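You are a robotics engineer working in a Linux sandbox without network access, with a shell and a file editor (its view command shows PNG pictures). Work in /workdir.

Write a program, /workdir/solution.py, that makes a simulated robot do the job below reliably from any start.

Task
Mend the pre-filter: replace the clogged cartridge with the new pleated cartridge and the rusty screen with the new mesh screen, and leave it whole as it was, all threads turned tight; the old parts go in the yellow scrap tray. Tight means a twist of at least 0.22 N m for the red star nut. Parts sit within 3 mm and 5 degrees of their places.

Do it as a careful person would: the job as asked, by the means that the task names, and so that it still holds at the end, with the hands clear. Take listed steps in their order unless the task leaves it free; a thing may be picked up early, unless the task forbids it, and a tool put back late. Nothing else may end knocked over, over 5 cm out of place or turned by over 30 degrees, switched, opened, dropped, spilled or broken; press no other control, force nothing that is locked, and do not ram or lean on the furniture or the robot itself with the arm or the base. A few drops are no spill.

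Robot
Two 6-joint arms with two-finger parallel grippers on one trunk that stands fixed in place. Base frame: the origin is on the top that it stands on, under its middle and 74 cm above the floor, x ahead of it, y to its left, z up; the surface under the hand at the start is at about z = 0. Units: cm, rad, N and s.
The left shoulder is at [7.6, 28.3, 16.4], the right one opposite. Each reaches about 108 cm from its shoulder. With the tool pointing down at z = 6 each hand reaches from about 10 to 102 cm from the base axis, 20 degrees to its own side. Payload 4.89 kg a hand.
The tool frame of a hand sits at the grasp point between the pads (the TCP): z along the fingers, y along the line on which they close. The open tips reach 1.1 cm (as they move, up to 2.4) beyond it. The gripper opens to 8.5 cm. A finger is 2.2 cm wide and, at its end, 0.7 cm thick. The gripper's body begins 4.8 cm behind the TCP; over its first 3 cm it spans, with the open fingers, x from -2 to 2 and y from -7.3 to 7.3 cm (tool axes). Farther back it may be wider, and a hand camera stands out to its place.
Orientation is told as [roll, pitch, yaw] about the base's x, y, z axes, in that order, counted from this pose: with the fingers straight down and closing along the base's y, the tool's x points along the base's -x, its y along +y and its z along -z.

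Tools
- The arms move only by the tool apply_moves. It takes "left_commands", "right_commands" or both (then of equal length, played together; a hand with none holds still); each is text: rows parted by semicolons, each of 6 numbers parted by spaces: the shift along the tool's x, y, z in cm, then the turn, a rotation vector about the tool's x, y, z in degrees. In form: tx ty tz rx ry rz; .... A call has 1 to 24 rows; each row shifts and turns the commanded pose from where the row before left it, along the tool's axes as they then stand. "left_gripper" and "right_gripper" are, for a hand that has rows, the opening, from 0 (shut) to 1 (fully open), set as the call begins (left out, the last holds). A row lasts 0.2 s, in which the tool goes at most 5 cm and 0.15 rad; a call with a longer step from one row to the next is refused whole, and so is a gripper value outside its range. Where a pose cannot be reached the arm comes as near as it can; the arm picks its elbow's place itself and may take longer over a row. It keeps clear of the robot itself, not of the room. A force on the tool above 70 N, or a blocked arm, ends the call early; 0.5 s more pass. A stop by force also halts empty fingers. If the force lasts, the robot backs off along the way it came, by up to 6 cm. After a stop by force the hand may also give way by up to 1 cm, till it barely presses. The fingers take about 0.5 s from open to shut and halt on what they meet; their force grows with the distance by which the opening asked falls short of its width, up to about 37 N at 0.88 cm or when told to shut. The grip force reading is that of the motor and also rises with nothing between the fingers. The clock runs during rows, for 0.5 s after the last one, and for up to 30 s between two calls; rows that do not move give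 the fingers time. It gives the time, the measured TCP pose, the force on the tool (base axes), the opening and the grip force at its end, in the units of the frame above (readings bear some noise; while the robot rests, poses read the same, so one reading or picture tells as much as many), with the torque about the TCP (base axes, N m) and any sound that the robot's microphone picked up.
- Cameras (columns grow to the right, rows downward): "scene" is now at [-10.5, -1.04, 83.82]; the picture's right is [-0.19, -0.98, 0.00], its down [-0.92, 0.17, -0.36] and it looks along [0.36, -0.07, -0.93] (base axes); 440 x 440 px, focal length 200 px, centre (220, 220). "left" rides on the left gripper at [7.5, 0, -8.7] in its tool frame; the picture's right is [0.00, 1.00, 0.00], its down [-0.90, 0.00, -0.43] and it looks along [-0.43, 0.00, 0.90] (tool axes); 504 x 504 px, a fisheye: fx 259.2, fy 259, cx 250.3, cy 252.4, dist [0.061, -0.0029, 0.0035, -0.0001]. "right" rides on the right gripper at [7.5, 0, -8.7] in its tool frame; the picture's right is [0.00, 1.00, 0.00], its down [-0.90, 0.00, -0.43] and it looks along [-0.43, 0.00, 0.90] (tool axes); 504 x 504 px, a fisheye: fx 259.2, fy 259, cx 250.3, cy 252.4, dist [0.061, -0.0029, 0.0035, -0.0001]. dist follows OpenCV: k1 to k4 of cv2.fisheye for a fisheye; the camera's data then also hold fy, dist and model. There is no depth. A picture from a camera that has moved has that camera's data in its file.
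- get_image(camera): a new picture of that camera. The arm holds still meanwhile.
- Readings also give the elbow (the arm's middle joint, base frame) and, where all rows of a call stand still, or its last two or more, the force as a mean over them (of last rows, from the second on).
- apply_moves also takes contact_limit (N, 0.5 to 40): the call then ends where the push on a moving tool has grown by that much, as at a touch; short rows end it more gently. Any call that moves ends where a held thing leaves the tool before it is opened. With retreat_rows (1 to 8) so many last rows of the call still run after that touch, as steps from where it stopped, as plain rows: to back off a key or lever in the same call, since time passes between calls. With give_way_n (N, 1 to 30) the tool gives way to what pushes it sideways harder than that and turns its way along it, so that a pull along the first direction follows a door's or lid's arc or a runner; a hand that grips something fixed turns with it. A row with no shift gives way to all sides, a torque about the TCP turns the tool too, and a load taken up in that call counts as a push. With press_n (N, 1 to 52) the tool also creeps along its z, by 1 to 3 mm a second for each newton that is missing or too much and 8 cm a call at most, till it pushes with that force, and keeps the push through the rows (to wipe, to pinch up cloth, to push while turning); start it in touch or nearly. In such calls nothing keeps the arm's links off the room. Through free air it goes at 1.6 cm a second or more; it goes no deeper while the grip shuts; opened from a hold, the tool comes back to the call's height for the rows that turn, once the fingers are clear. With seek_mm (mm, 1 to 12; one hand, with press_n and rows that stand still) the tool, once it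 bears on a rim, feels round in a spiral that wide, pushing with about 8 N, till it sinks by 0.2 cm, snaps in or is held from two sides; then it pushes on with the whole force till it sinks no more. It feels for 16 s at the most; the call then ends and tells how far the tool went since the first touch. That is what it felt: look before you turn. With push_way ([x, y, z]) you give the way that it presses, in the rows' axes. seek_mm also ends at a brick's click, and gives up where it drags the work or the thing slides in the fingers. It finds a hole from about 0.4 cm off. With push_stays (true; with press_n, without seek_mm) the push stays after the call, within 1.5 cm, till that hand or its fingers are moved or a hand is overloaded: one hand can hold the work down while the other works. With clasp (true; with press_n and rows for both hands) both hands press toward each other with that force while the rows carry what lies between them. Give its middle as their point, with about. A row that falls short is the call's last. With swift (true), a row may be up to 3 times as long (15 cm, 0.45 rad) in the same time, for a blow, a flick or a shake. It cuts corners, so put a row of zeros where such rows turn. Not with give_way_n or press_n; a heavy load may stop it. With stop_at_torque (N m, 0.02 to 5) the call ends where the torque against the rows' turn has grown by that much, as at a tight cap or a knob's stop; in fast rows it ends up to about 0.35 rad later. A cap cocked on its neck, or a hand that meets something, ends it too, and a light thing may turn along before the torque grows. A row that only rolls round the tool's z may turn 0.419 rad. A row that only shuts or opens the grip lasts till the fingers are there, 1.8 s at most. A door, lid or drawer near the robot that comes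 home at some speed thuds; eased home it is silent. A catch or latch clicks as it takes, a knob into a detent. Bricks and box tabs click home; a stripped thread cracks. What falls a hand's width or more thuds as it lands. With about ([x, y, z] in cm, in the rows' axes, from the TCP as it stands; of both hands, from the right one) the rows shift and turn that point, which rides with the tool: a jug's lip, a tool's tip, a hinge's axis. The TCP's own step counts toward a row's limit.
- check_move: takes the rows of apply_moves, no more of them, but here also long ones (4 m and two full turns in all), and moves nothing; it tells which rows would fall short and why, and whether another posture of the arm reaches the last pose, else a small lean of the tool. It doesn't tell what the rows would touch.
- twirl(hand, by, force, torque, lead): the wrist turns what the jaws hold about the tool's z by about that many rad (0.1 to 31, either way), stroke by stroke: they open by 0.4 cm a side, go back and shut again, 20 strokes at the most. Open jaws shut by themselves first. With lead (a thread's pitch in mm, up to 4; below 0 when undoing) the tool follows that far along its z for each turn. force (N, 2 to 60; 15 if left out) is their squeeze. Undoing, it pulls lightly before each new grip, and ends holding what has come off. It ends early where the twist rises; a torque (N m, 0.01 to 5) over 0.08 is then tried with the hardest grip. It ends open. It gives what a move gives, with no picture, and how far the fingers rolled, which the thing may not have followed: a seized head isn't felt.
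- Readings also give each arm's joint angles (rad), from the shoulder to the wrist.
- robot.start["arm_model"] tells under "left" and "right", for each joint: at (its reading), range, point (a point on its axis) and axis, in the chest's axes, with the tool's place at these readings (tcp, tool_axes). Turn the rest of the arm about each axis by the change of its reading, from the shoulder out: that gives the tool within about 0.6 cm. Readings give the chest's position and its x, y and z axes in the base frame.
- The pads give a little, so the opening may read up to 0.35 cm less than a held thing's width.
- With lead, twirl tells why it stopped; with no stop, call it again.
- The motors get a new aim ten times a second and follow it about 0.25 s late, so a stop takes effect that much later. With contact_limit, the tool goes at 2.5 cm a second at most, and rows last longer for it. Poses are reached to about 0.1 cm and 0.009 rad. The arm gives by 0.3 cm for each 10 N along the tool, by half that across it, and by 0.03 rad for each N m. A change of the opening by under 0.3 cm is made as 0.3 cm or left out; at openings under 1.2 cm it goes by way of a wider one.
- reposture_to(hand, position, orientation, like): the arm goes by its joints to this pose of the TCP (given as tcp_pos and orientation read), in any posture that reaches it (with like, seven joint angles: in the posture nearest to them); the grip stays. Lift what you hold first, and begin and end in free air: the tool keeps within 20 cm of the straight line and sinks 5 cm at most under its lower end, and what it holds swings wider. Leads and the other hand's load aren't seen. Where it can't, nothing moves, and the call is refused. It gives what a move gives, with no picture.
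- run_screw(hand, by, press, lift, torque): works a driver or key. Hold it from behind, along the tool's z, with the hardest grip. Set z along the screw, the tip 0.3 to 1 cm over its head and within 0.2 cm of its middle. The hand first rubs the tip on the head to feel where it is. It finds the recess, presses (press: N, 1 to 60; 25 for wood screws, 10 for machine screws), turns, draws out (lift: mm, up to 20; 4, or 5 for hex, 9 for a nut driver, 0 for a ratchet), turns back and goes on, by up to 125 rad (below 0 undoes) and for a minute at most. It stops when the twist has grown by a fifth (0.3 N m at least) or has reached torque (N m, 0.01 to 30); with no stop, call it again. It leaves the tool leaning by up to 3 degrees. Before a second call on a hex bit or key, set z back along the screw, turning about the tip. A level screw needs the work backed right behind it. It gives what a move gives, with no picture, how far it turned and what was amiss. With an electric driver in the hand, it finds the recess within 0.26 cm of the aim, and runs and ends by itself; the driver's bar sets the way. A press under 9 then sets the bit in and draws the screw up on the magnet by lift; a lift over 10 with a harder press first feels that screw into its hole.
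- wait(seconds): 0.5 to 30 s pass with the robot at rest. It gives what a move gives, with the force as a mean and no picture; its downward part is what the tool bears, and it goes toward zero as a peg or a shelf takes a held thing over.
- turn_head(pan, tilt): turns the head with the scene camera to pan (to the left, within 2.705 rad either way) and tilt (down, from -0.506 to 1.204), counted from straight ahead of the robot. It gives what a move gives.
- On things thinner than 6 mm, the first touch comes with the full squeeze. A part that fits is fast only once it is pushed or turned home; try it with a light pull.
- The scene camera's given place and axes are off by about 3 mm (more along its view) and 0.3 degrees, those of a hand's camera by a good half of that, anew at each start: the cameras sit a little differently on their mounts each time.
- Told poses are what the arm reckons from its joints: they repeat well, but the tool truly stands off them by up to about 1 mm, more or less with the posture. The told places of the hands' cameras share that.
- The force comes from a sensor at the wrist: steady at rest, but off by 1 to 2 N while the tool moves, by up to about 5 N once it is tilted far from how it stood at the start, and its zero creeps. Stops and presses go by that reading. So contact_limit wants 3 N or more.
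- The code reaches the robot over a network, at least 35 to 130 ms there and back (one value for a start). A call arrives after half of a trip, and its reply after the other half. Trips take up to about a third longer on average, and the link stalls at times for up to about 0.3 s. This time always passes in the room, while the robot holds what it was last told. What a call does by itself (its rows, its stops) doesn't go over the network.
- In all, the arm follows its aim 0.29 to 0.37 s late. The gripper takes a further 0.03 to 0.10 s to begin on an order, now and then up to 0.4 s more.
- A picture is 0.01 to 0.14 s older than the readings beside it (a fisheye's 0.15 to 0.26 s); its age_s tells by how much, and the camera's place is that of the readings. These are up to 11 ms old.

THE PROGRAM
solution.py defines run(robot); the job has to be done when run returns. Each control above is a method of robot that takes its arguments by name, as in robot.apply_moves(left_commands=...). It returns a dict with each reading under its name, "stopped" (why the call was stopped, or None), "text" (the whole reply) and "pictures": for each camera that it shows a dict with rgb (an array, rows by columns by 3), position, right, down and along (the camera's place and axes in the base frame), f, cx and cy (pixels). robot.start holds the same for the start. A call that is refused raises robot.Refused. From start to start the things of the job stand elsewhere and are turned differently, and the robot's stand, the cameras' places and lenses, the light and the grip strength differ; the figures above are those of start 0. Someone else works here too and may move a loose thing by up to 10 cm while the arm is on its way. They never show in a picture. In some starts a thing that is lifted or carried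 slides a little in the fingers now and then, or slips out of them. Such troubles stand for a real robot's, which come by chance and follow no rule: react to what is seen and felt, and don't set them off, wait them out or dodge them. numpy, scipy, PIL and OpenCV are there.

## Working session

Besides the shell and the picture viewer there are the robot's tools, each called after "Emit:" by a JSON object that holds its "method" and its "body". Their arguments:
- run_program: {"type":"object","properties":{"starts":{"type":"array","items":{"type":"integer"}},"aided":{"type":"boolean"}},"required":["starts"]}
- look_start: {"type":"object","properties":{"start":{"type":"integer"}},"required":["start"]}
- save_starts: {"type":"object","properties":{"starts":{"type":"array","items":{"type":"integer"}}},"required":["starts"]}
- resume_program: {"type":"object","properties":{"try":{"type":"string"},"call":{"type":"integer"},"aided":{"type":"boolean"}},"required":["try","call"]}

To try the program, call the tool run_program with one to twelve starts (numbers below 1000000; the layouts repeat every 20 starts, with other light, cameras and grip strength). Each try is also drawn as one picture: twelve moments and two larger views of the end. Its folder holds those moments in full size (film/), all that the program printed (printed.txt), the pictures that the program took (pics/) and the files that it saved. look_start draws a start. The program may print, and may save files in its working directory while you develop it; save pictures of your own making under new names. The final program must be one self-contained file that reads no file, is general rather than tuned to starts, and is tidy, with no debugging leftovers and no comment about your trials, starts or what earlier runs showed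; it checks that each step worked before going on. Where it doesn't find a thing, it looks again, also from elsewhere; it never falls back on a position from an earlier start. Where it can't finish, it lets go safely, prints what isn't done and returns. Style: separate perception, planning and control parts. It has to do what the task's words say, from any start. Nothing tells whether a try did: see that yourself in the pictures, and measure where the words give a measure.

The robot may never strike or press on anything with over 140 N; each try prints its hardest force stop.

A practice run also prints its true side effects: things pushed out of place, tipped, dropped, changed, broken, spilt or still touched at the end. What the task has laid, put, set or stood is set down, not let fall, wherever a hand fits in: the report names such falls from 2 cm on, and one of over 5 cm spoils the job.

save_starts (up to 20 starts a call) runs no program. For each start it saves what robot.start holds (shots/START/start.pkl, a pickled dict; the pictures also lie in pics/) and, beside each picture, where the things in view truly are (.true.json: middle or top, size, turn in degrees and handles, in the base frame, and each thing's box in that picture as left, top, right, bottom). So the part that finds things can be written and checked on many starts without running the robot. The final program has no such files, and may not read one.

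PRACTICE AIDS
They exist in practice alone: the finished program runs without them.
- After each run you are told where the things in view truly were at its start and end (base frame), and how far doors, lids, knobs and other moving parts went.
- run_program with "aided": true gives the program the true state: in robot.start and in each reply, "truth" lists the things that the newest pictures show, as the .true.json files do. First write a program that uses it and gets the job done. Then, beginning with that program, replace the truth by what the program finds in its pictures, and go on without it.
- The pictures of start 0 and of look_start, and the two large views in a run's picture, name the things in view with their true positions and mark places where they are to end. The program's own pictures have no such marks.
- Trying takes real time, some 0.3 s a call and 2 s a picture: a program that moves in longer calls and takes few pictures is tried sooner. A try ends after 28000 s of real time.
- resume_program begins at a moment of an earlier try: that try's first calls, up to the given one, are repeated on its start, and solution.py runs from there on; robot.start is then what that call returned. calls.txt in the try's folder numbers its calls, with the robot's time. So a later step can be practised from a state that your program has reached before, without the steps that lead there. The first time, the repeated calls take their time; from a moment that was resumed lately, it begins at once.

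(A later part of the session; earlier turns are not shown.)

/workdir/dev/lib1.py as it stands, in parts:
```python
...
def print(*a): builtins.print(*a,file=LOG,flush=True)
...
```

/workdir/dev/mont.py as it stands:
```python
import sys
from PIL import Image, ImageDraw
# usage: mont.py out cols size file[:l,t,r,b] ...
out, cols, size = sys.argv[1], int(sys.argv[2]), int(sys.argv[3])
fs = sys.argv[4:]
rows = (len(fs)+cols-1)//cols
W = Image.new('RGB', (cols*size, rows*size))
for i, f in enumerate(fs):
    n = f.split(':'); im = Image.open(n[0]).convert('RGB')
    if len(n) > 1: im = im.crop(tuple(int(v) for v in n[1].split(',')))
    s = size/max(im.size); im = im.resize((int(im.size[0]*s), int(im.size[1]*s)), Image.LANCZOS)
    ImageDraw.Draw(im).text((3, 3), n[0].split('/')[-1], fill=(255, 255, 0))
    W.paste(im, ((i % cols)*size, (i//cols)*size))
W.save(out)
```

View /workdir/v/b.png

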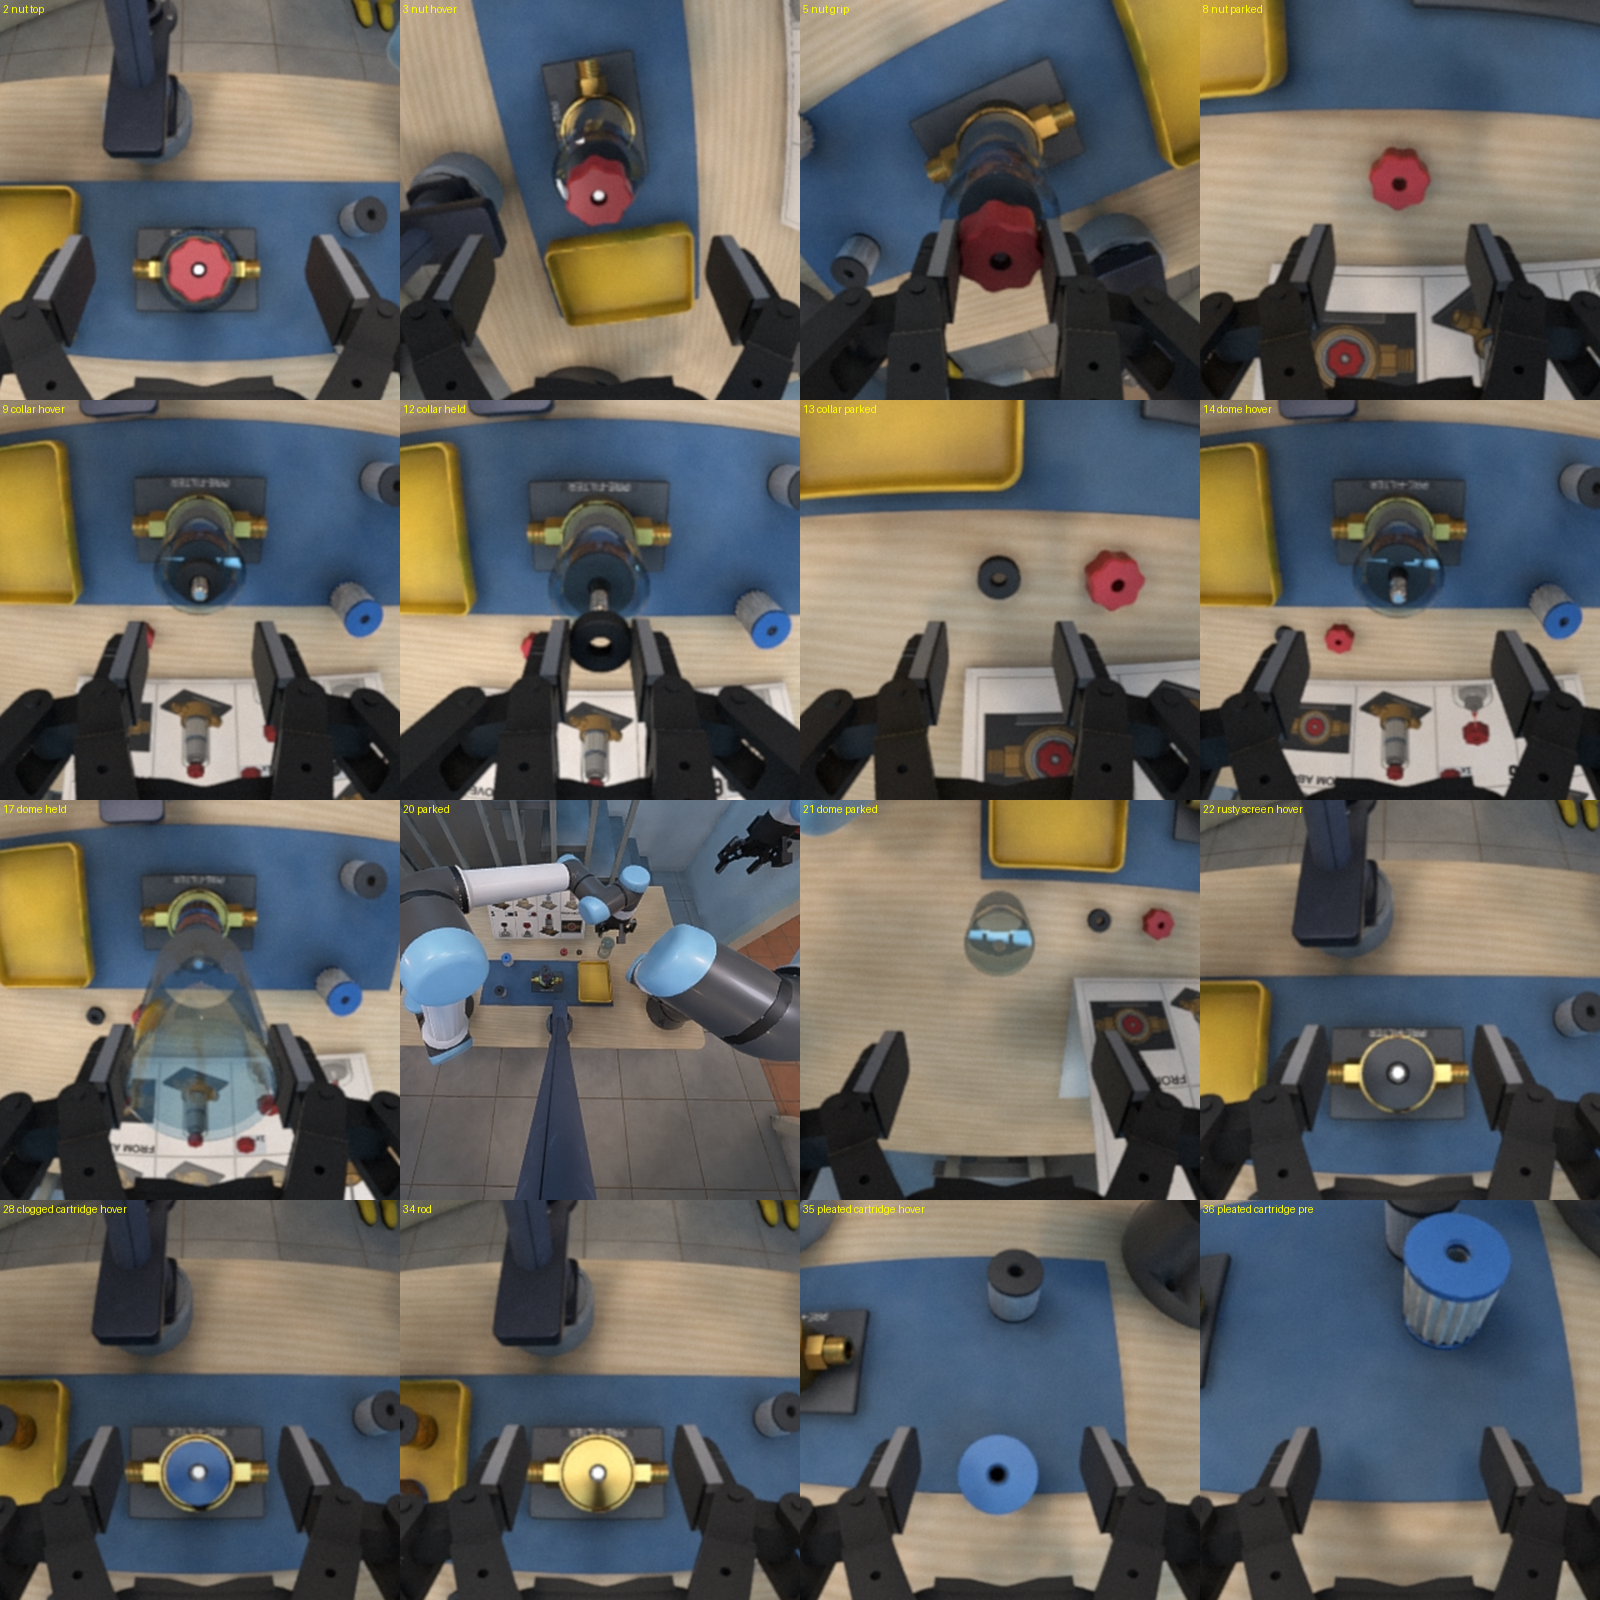

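View /workdir/v/a.png

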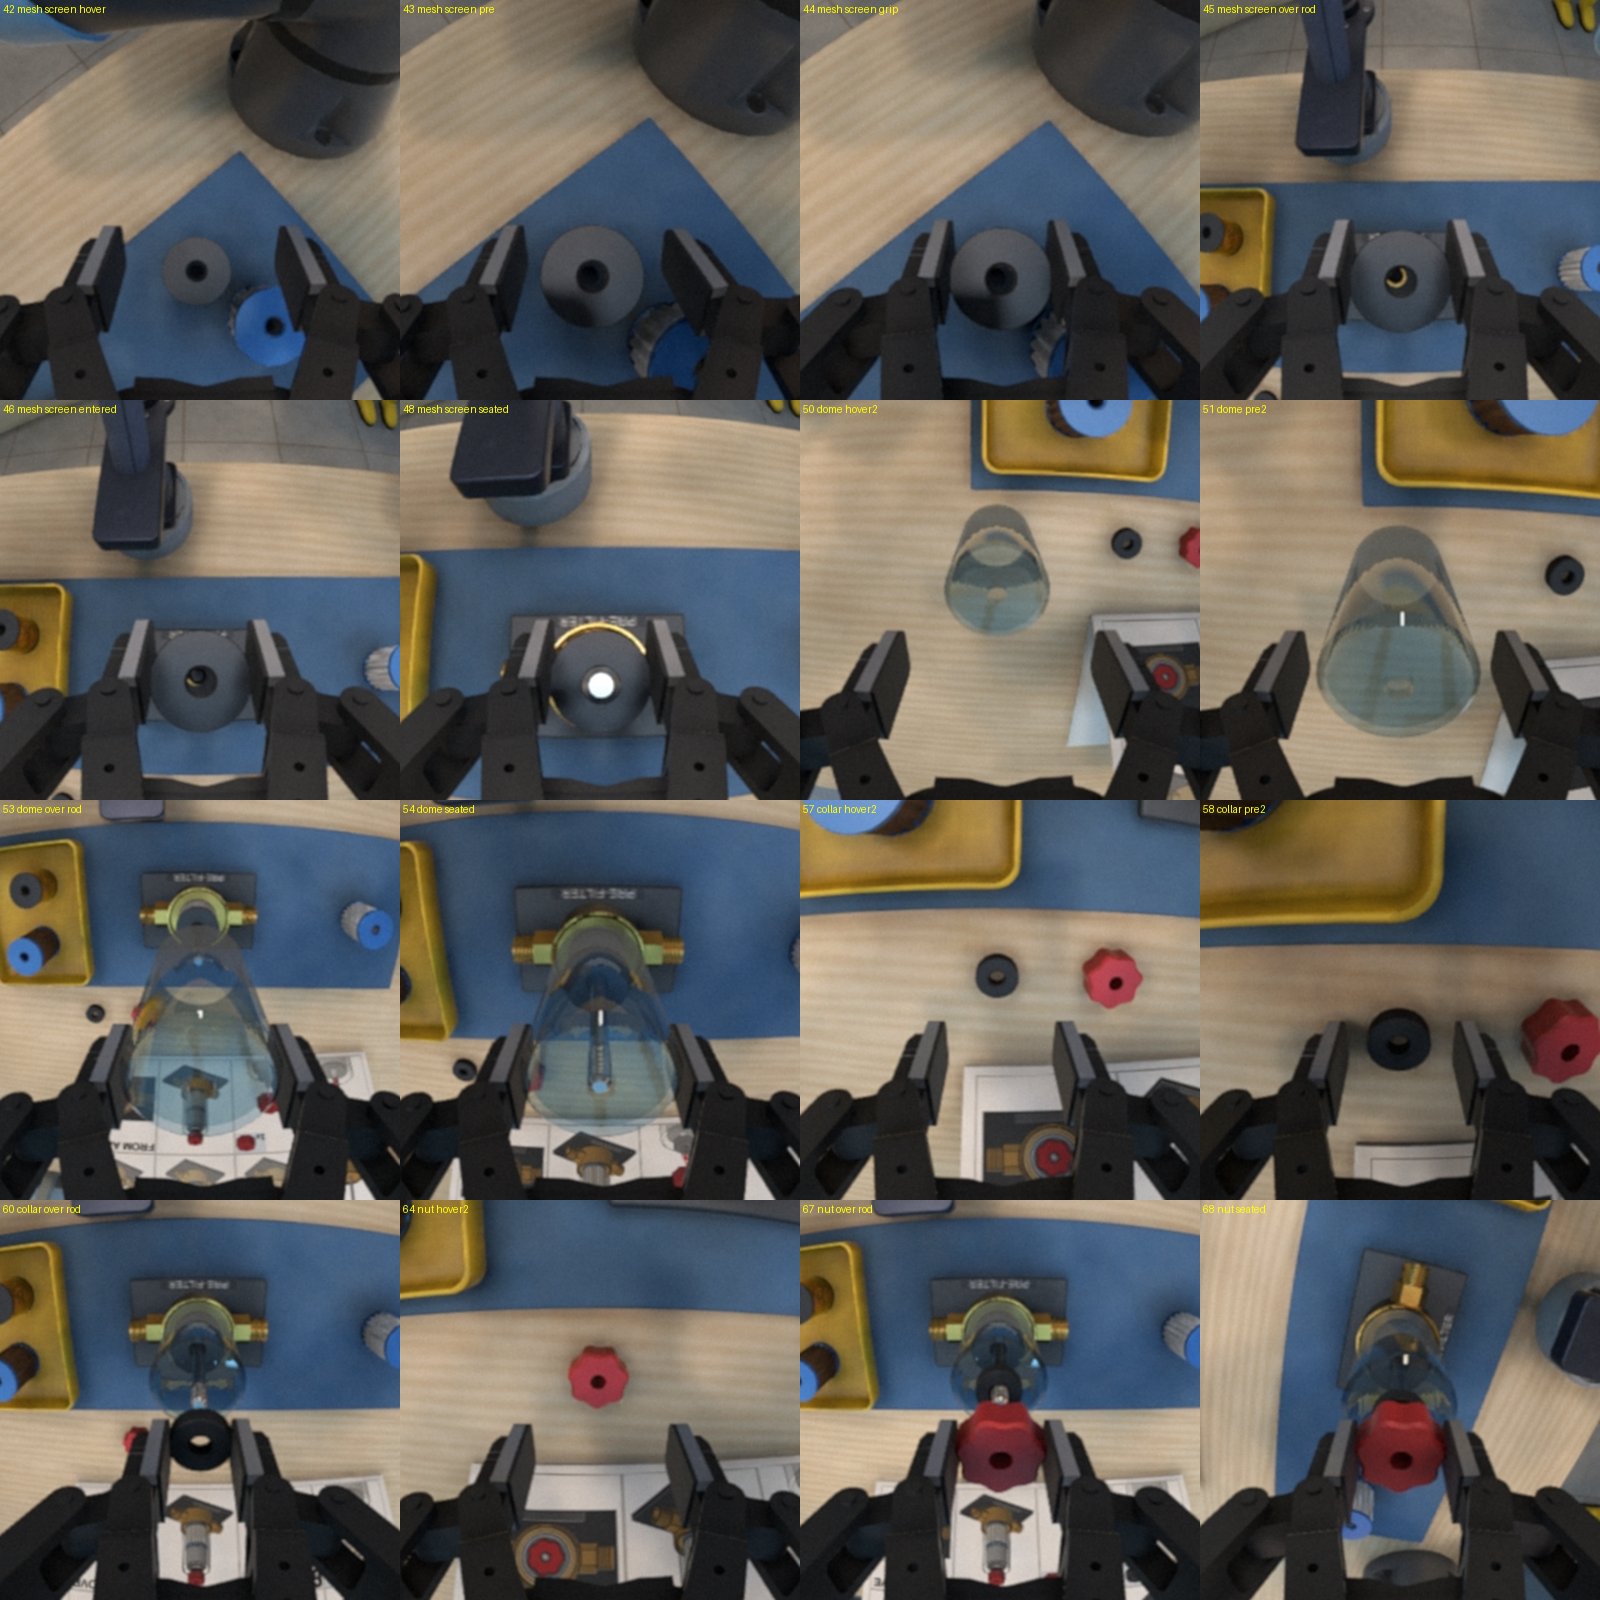

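```bash
cd /workdir; python - <<'E'
import pickle
S=pickle.load(open('runs/007_start11/shots.pkl','rb'))
s=S[35]; print({k:(v if k!='rgb' else v.shape) for k,v in s['pic'].items()}); 
for t in s['truth']: print(t)
print({k:(v if k!='rgb' else v.shape) for k,v in S[1]['pic'].items()})
for t in S[1]['truth']: print(t)
st=pickle.load(open('shots/3/start.pkl','rb')); print(st.keys()); print({k:v for k,v in st.items() if k not in('pictures','text','arm_model')})
S=pickle.load(open('runs/006_start3/shots.pkl','rb')); print([(i,s['tag'],s['cam']) for i,s in enumerate(S)])
E
ls shots/3 shots/3/pics; ls runs/007_start11 | head -20
```

```text
{'position': array([25.56, 22.74, 23.72]), 'right': array([-5.1e-03,  1.0e+00, -7.0e-04]), 'down': array([ 0.9678,  0.0046, -0.2518]), 'along': array([-0.2518, -0.002 , -0.9678]), 'f': 259.2, 'cx': 250.3, 'cy': 252.4, 'fy': 259.0, 'dist': array([ 0.061 , -0.0029,  0.0035, -0.0001]), 'model': 'fisheye', 'age_s': 0.221, 'rgb': (504, 504, 3)}
{'name': 'pleated cartridge', 'centre': [25.6, 22.7, 3.4], 'size': [4.4, 4.4, 5.5], 'yaw': 95.0, 'tilt': 0, 'foot_top_z': [0.6, 6.1]}
{'name': 'mesh screen', 'centre': [11.9, 23.9, 2.8], 'size': [4.0, 4.0, 4.5], 'yaw': -3.0, 'tilt': 0, 'foot_top_z': [0.6, 5.1]}
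{'name': 'clear sight dome', 'centre': [31.0, -19.5, 5.4], 'size': [5.6, 5.6, 10.7], 'yaw': -90.0, 'tilt': 0, 'foot_top_z': [0.0, 10.7]}
{'name': 'black sealing collar', 'centre': [31.1, -8.5, 0.5], 'size': [2.6, 2.6, 1.0], 'yaw': -90.0, 'tilt': 0, 'foot_top_z': [0.0, 1.0]}
{'name': 'red star nut', 'centre': [31.0, -1.5, 0.9], 'size': [3.6, 3.6, 1.8], 'yaw': 177.0, 'tilt': 0, 'foot_top_z': [0.0, 1.8]}
{'name': 'clogged cartridge', 'centre': [20.7, -13.9, 3.8], 'size': [4.4, 4.4, 5.5], 'yaw': -34.0, 'tilt': 0, 'foot_top_z': [1.0, 6.5]}
{'name': 'rusty screen', 'centre': [13.5, -13.1, 3.3], 'size': [4.0, 4.0, 4.5], 'yaw': -26.0, 'tilt': 0, 'foot_top_z': [1.0, 5.5]}
{'name': 'scrap tray', 'top': [17.0, -14.0, 1.0], 'size': [12.4, 16.4], 'yaw': -90.0}
{'name': 'brass pre-filter head', 'centre': [17.1, 5.4, 9.2], 'size': [13.0, 9.0, 17.1], 'yaw': -90.0, 'tilt': 0, 'foot_top_z': [0.6, 17.7]}
{'name': 'blue service board', 'centre': [17.0, 5.5, 0.3], 'size': [54.0, 20.0, 0.6], 'yaw': -90.0, 'tilt': 0, 'foot_top_z': [0.0, 0.6]}
{'name': 'pre-filter leaflet', 'centre': [47.5, 10.3, 13.3], 'size': [42.0, 19.3, 26.5], 'yaw': -89.0, 'tilt': 0, 'foot_top_z': [0.0, 26.5]}
{'name': 'yellow scrap tray', 'centre': [17.0, -14.0, 2.1], 'size': [13.0, 17.0, 3.0], 'yaw': -90.0, 'tilt': 0, 'foot_top_z': [0.6, 3.6]}
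{'position': array([-9.730e+00,  8.000e-02,  8.438e+01]), 'right': array([ 0.0129, -0.9999,  0.    ]), 'down': array([-0.8941, -0.0116, -0.4478]), 'along': array([ 0.4478,  0.0058, -0.8941]), 'f': 164.7, 'cx': 220.0, 'cy': 220.0, 'age_s': 0.101, 'rgb': (440, 440, 3)}
{'name': 'pleated cartridge', 'centre': [25.6, 22.7, 3.4], 'size': [4.4, 4.4, 5.5], 'yaw': 95.0, 'tilt': 0, 'foot_top_z': [0.6, 6.1]}
{'name': 'mesh screen', 'centre': [11.9, 23.9, 2.9], 'size': [4.0, 4.0, 4.5], 'yaw': -3.0, 'tilt': 0, 'foot_top_z': [0.6, 5.1]}
{'name': 'clear sight dome', 'centre': [17.0, 5.5, 9.9], 'size': [5.6, 5.6, 10.7], 'yaw': -90.0, 'tilt': 0, 'foot_top_z': [4.6, 15.3]}
{'name': 'black sealing collar', 'centre': [17.0, 5.5, 15.8], 'size': [2.6, 2.6, 1.0], 'yaw': -90.0, 'tilt': 0, 'foot_top_z': [15.3, 16.3]}
{'name': 'red star nut', 'centre': [17.0, 5.5, 17.2], 'size': [3.6, 3.6, 1.8], 'yaw': -90.0, 'tilt': 0, 'foot_top_z': [16.3, 18.1]}
{'name': 'clogged cartridge', 'centre': [17.0, 5.5, 7.4], 'size': [4.4, 4.4, 5.5], 'yaw': -90.0, 'tilt': 0, 'foot_top_z': [4.6, 10.1]}
{'name': 'rusty screen', 'centre': [17.0, 5.5, 12.4], 'size': [4.0, 4.0, 4.5], 'yaw': -90.0, 'tilt': 0, 'foot_top_z': [10.1, 14.6]}
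{'name': 'scrap tray', 'top': [17.0, -14.0, 1.0], 'size': [12.4, 16.4], 'yaw': -90.0}
{'name': 'pre-filter leaflet', 'centre': [47.5, 10.3, 13.3], 'size': [42.0, 19.3, 26.5], 'yaw': -89.0, 'tilt': 0, 'foot_top_z': [0.0, 26.5]}
{'name': 'brass pre-filter head', 'centre': [17.0, 5.5, 9.2], 'size': [13.0, 9.0, 17.1], 'yaw': -90.0, 'tilt': 0, 'foot_top_z': [0.6, 17.7]}
{'name': 'blue service board', 'centre': [17.0, 5.5, 0.3], 'size': [54.0, 20.0, 0.6], 'yaw': -90.0, 'tilt': 0, 'foot_top_z': [0.0, 0.6]}
dict_keys(['stopped', 'text', 'time_s', 'left_tcp_pos', 'left_orientation', 'left_contact_force', 'left_torque', 'left_width', 'left_finger_force', 'left_joint angles', 'left_elbow', 'right_tcp_pos', 'right_orientation', 'right_contact_force', 'right_torque', 'right_width', 'right_finger_force', 'right_joint angles', 'right_elbow', 'chest position', 'chest axes', 'head pan, tilt', 'pictures', 'arm_model'])
{'stopped': None, 'time_s': 0.0, 'left_tcp_pos': [55.79, 34.24, 34.21], 'left_orientation': [0.0, 0.0, 0.0], 'left_contact_force': [0.1, 0.1, -0.3], 'left_torque': [-0.01, 0.02, 0.01], 'left_width': 8.51, 'left_finger_force': 0.1, 'left_joint angles': [-0.115, -0.014, 0.0, 1.597, 1.583, 1.571, -0.113], 'left_elbow': [5.48, 41.21, 58.89], 'right_tcp_pos': [56.8, -17.31, 34.36], 'right_orientation': [0.002, 0.0, 0.0], 'right_contact_force': [0.2, 0.0, 0.1], 'right_torque': [-0.01, 0.03, 0.0], 'right_width': 8.51, 'right_finger_force': 0.0, 'right_joint angles': [0.213, 0.133, 0.0, 1.436, 1.571, 1.571, 0.213], 'right_elbow': [11.4, -40.09, 58.49], 'chest position': [0.01, 0.0, 16.41], 'chest axes': [[1.0, 0.0, 0.0], [0.0, 1.0, 0.0], [0.0, 0.0, 1.0]], 'head pan, tilt': [-0.002, 1.127]}
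[(0, 'survey', 'left'), (1, 'hover mesh screen', 'left'), (2, 'held mesh screen', 'left'), (3, 'held mesh screen', 'left'), (4, 'hover pleated cartridge', 'left'), (5, 'held pleated cartridge', 'left')]
shots/3:
pics
start.pkl

shots/3/pics:
000_left.json
000_left.png
000_left.true.json
000_right.json
000_right.png
000_right.true.json
000_scene.json
000_scene.png
000_scene.true.json
calls.txt
film
film.png
log.txt
pics
printed.txt
shots.pkl
solution.py
```

```bash
cd /workdir; python dev/mont.py v/b.png 5 320 $(for i in $(seq 0 19); do echo shots/$i/pics/000_scene.png:100,70,340,310; done); python - <<'E'
import pickle
from PIL import Image
W=Image.new('RGB',(1600,1200))
for i in range(12):
    S=pickle.load(open(f'/workdir/runs/006_start{i+1}/shots.pkl','rb'))
    W.paste(Image.fromarray(S[0]['pic']['rgb']).resize((400,400)),((i%4)*400,(i//4)*400))
W.save('/workdir/v/a.png')
E
```

```text
(no output)
```

View /workdir/v/b.png

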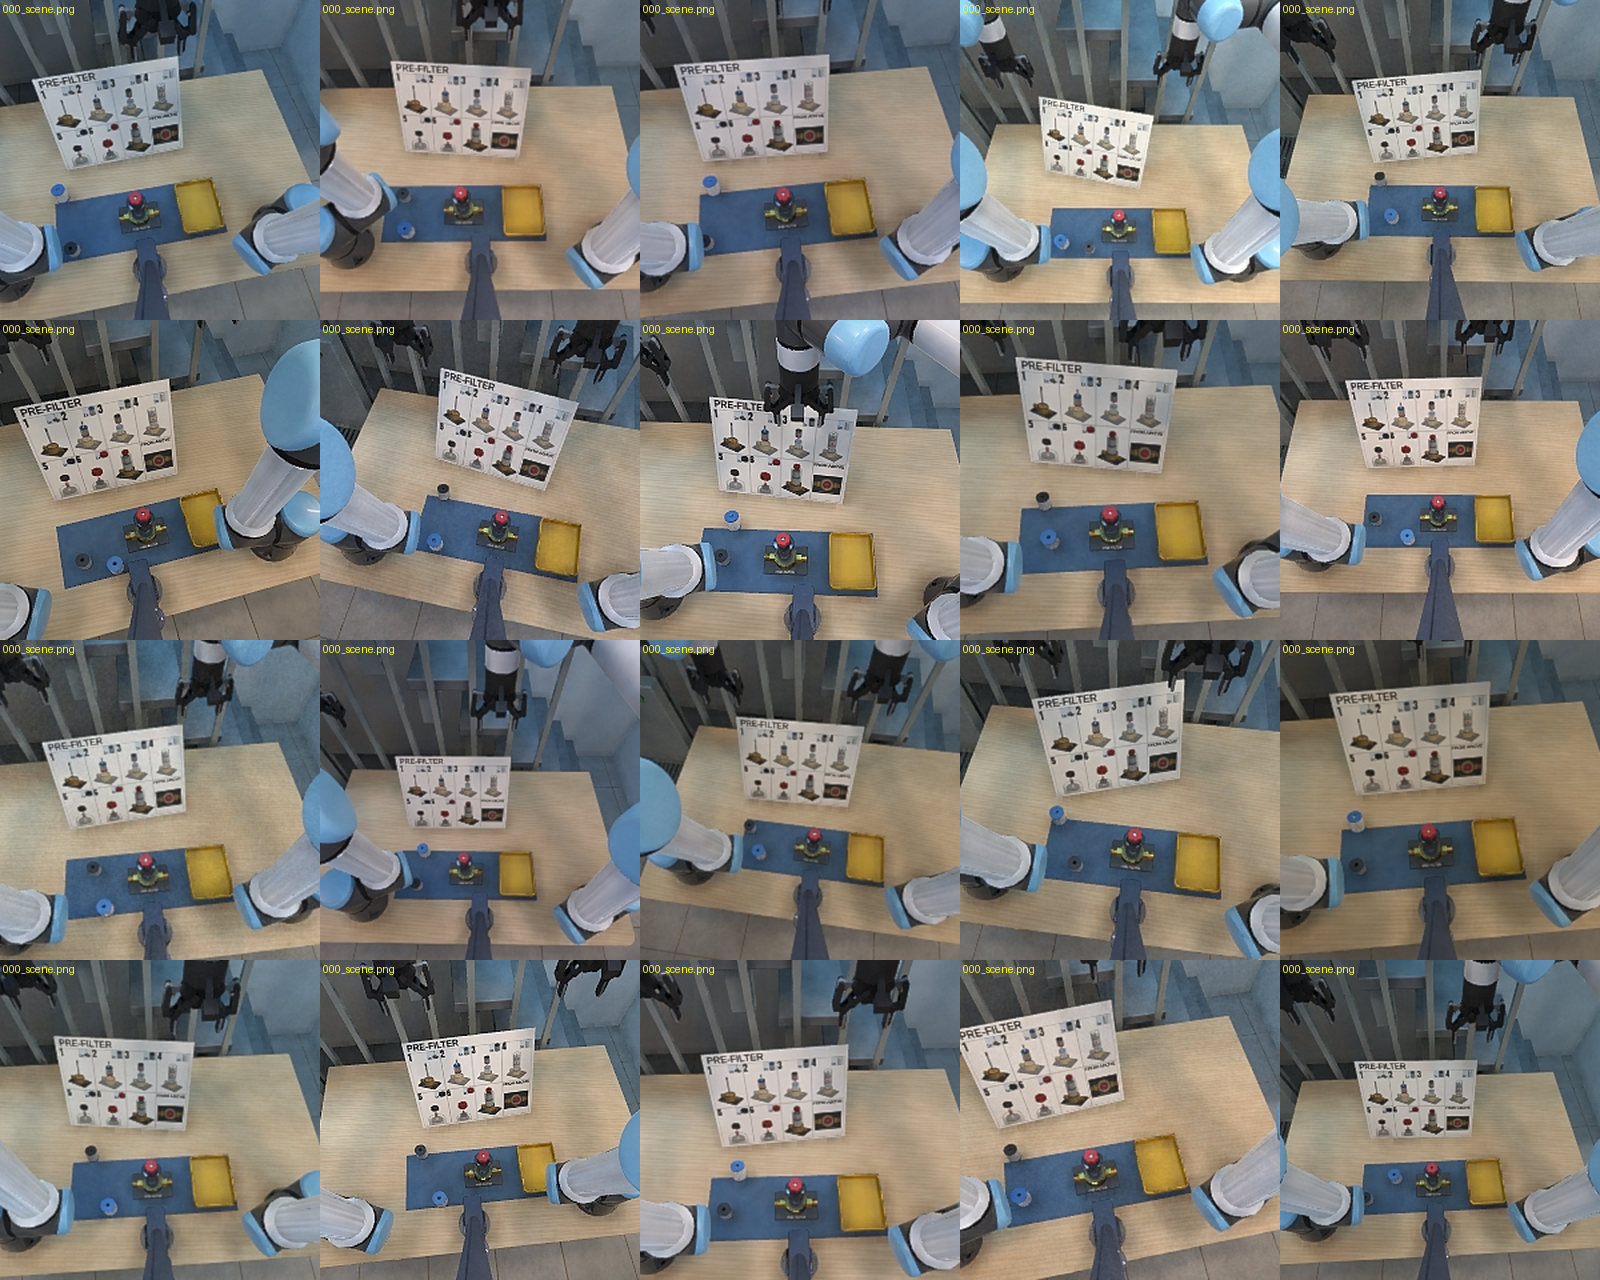

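View /workdir/v/a.png

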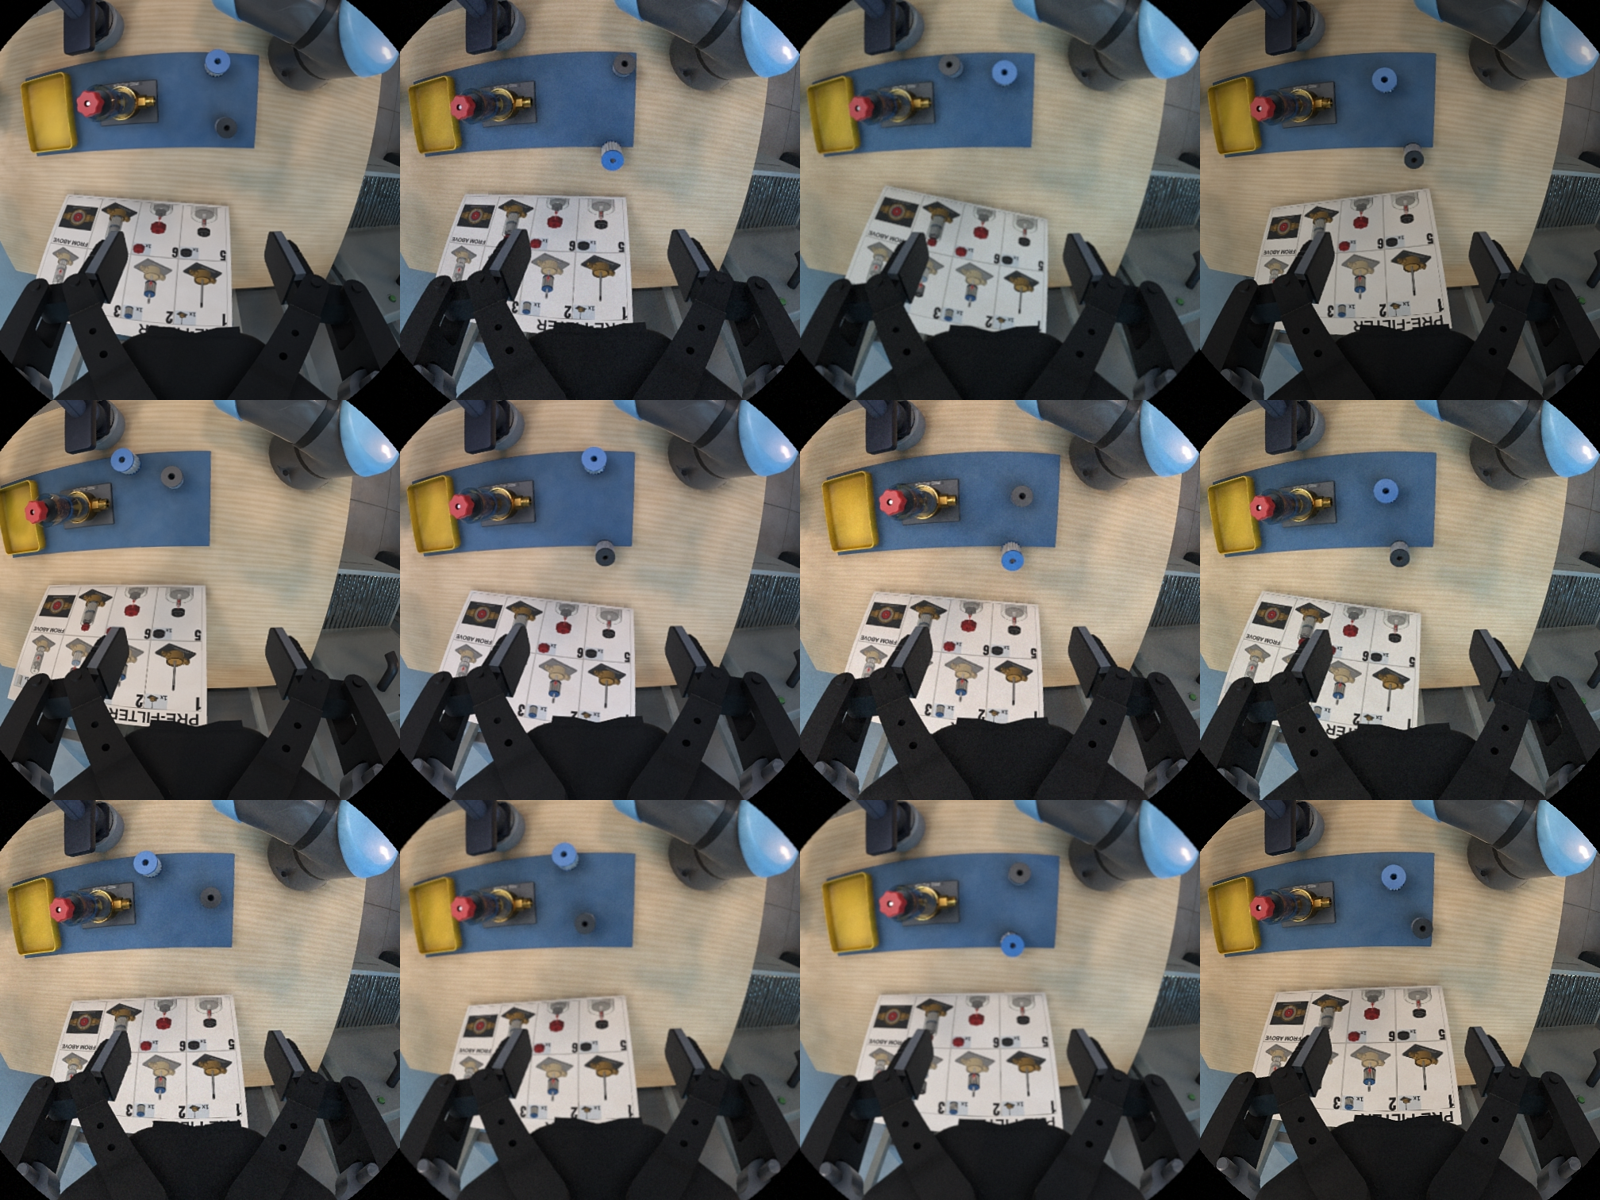

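```bash
mkdir -p /workdir/src && cd /workdir && cat > dev/col.py <<'E'
import pickle,glob,cv2,numpy as np,collections
np.set_printoptions(suppress=True,precision=1,linewidth=160)
def proj(p,P):
    A=np.array([p['right'],p['down'],p['along']]); c=(P-p['position'])@A.T
    r=np.hypot(c[...,0],c[...,1])+1e-9; th=np.arctan2(r,c[...,2])
    if 'dist' in p: k=p['dist']; d=th*(1+k[0]*th**2+k[1]*th**4+k[2]*th**6+k[3]*th**8)
    else: d=np.tan(th)
    return np.stack([p['cx']+p['f']*d*c[...,0]/r,p['cy']+p.get('fy',p['f'])*d*c[...,1]/r],-1)
G=collections.defaultdict(list)
for f in sorted(glob.glob('runs/00[67]*/shots.pkl')):
    for s in pickle.load(open(f,'rb')):
        p=s['pic']; lab=cv2.cvtColor(p['rgb'].astype(np.float32)/255,cv2.COLOR_RGB2Lab)
        if s['cam']!='left': continue
        for t in s['truth'] or []:
            n=t['name']
            if 'centre' not in t or t['tilt']>3: continue
            key={'pleated cartridge':'pleated','mesh screen':'mesh','red star nut':'nut','black sealing collar':'collar','clear sight dome':'dome'}.get(n)
            if key and (key in s['tag'] or (s['tag']=='survey' and key in('pleated','mesh','nut'))):
                a=np.arange(12)*np.pi/6; r=t['size'][0]*.33
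                P=np.array(t['centre'])+np.c_[r*np.cos(a),r*np.sin(a),np.full(12,t['size'][2]/2)]
                u=proj(p,P).round().astype(int)
                if u.min()<0 or u.max()>503: continue
                G[n].append(np.median(lab[u[:,1],u[:,0]],0))
        if s['tag']=='survey':
            y0=[t for t in s['truth'] if 'board' in t['name']][0]['centre'][1]
            for n,P in (('board',[24,y0+4,.6]),('board',[10,y0+26,.6]),('wood',[31,y0,0]),('wood',[25,y0+32,0]),('tray',[17,y0-20,1]),('plate',[20.5,y0+5,1.1])):
                u=proj(p,np.array(P)).round().astype(int); G[n].append(lab[u[1]-2:u[1]+3,u[0]-2:u[0]+3].mean((0,1)))
for n,v in G.items():
    v=np.array(v); print(n,len(v),'\n  L',np.percentile(v[:,0],[0,10,50,90,100]),'a',np.percentile(v[:,1],[0,10,50,90,100]),'b',np.percentile(v[:,2],[0,10,50,90,100]))
G=collections.defaultdict(list)
import json
for i in range(20):
    p=pickle.load(open(f'shots/{i}/start.pkl','rb'))['pictures']['scene']; lab=cv2.cvtColor(p['rgb'].astype(np.float32)/255,cv2.COLOR_RGB2Lab)
    T=json.load(open(f'shots/{i}/pics/000_scene.true.json')); T=T if isinstance(T,list) else T['things']
    T={t['name']:t for t in T}; y0=T['blue service board']['centre'][1]; l=T['pre-filter leaflet']['centre']
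    for n,P in (('board',[24,y0-9,.6]),('wood',[31,y0,0]),('tray',[17,y0-18,1]),('nut',[18,y0+.5,18]),('leaf',[l[0]-1,l[1]-8,24])):
        u=proj(p,np.array(P)).round().astype(int); G[n].append(lab[u[1],u[0]])
for n,v in G.items():
    v=np.array(v); print('scene',n,len(v),'\n  L',np.percentile(v[:,0],[0,10,50,90,100]),'a',np.percentile(v[:,1],[0,10,50,90,100]),'b',np.percentile(v[:,2],[0,10,50,90,100]))
E
python dev/col.py
```

```text
pleated cartridge 52 
  L [15.5 21.8 43.6 52.4 58.5] a [1.7 2.2 3.9 5.8 7.2] b [-42.  -40.3 -33.3 -24.6 -20.2]
mesh screen 68 
  L [ 8.4 10.7 26.  36.7 39.1] a [-1.9 -1.2 -0.1  1.   1.7] b [-8.4 -6.7 -4.2 -1.5  1.3]
red star nut 66 
  L [14.7 18.1 28.2 51.4 55.1] a [16.8 19.1 33.5 43.4 45.5] b [ 1.8  4.6 13.1 19.6 22.2]
board 32 
  L [28.3 33.1 39.1 43.2 44.9] a [-2.3 -1.8 -0.3  1.   1.4] b [-25.4 -24.2 -21.3 -16.5  -3.6]
wood 32 
  L [56.1 62.2 67.6 73.9 77.4] a [-1.5  0.1  2.2  4.9  5.4] b [ 5.8 10.  13.4 18.3 20.2]
tray 16 
  L [54.9 61.5 67.5 73.6 74.8] a [-1.2  1.6  2.7  4.9  6.6] b [48.  49.9 55.  58.3 62. ]
plate 16 
  L [25.  27.9 31.8 34.4 36.5] a [-1.5 -0.8 -0.2  0.3  0.6] b [-7.5 -6.4 -4.8 -3.2 -2.1]
black sealing collar 46 
  L [ 1.9  3.   6.8 17.3 22.6] a [-0.8 -0.7 -0.4 -0.   0.3] b [-5.7 -4.6 -2.7 -1.4 -0.6]
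clear sight dome 56 
  L [ 6.1 28.1 44.2 50.1 59.3] a [-5.5 -4.9 -3.7 -2.1  0.3] b [-11.9  -6.7   1.3   6.7   9.5]Traceback (most recent call last):
  File "/workdir/dev/col.py", line 35, in <module>
    T={t['name']:t for t in T}; y0=T['blue service board']['centre'][1]; l=T['pre-filter leaflet']['centre']
                                   ~^^^^^^^^^^^^^^^^^^^^^^
KeyError: 'blue service board'
```

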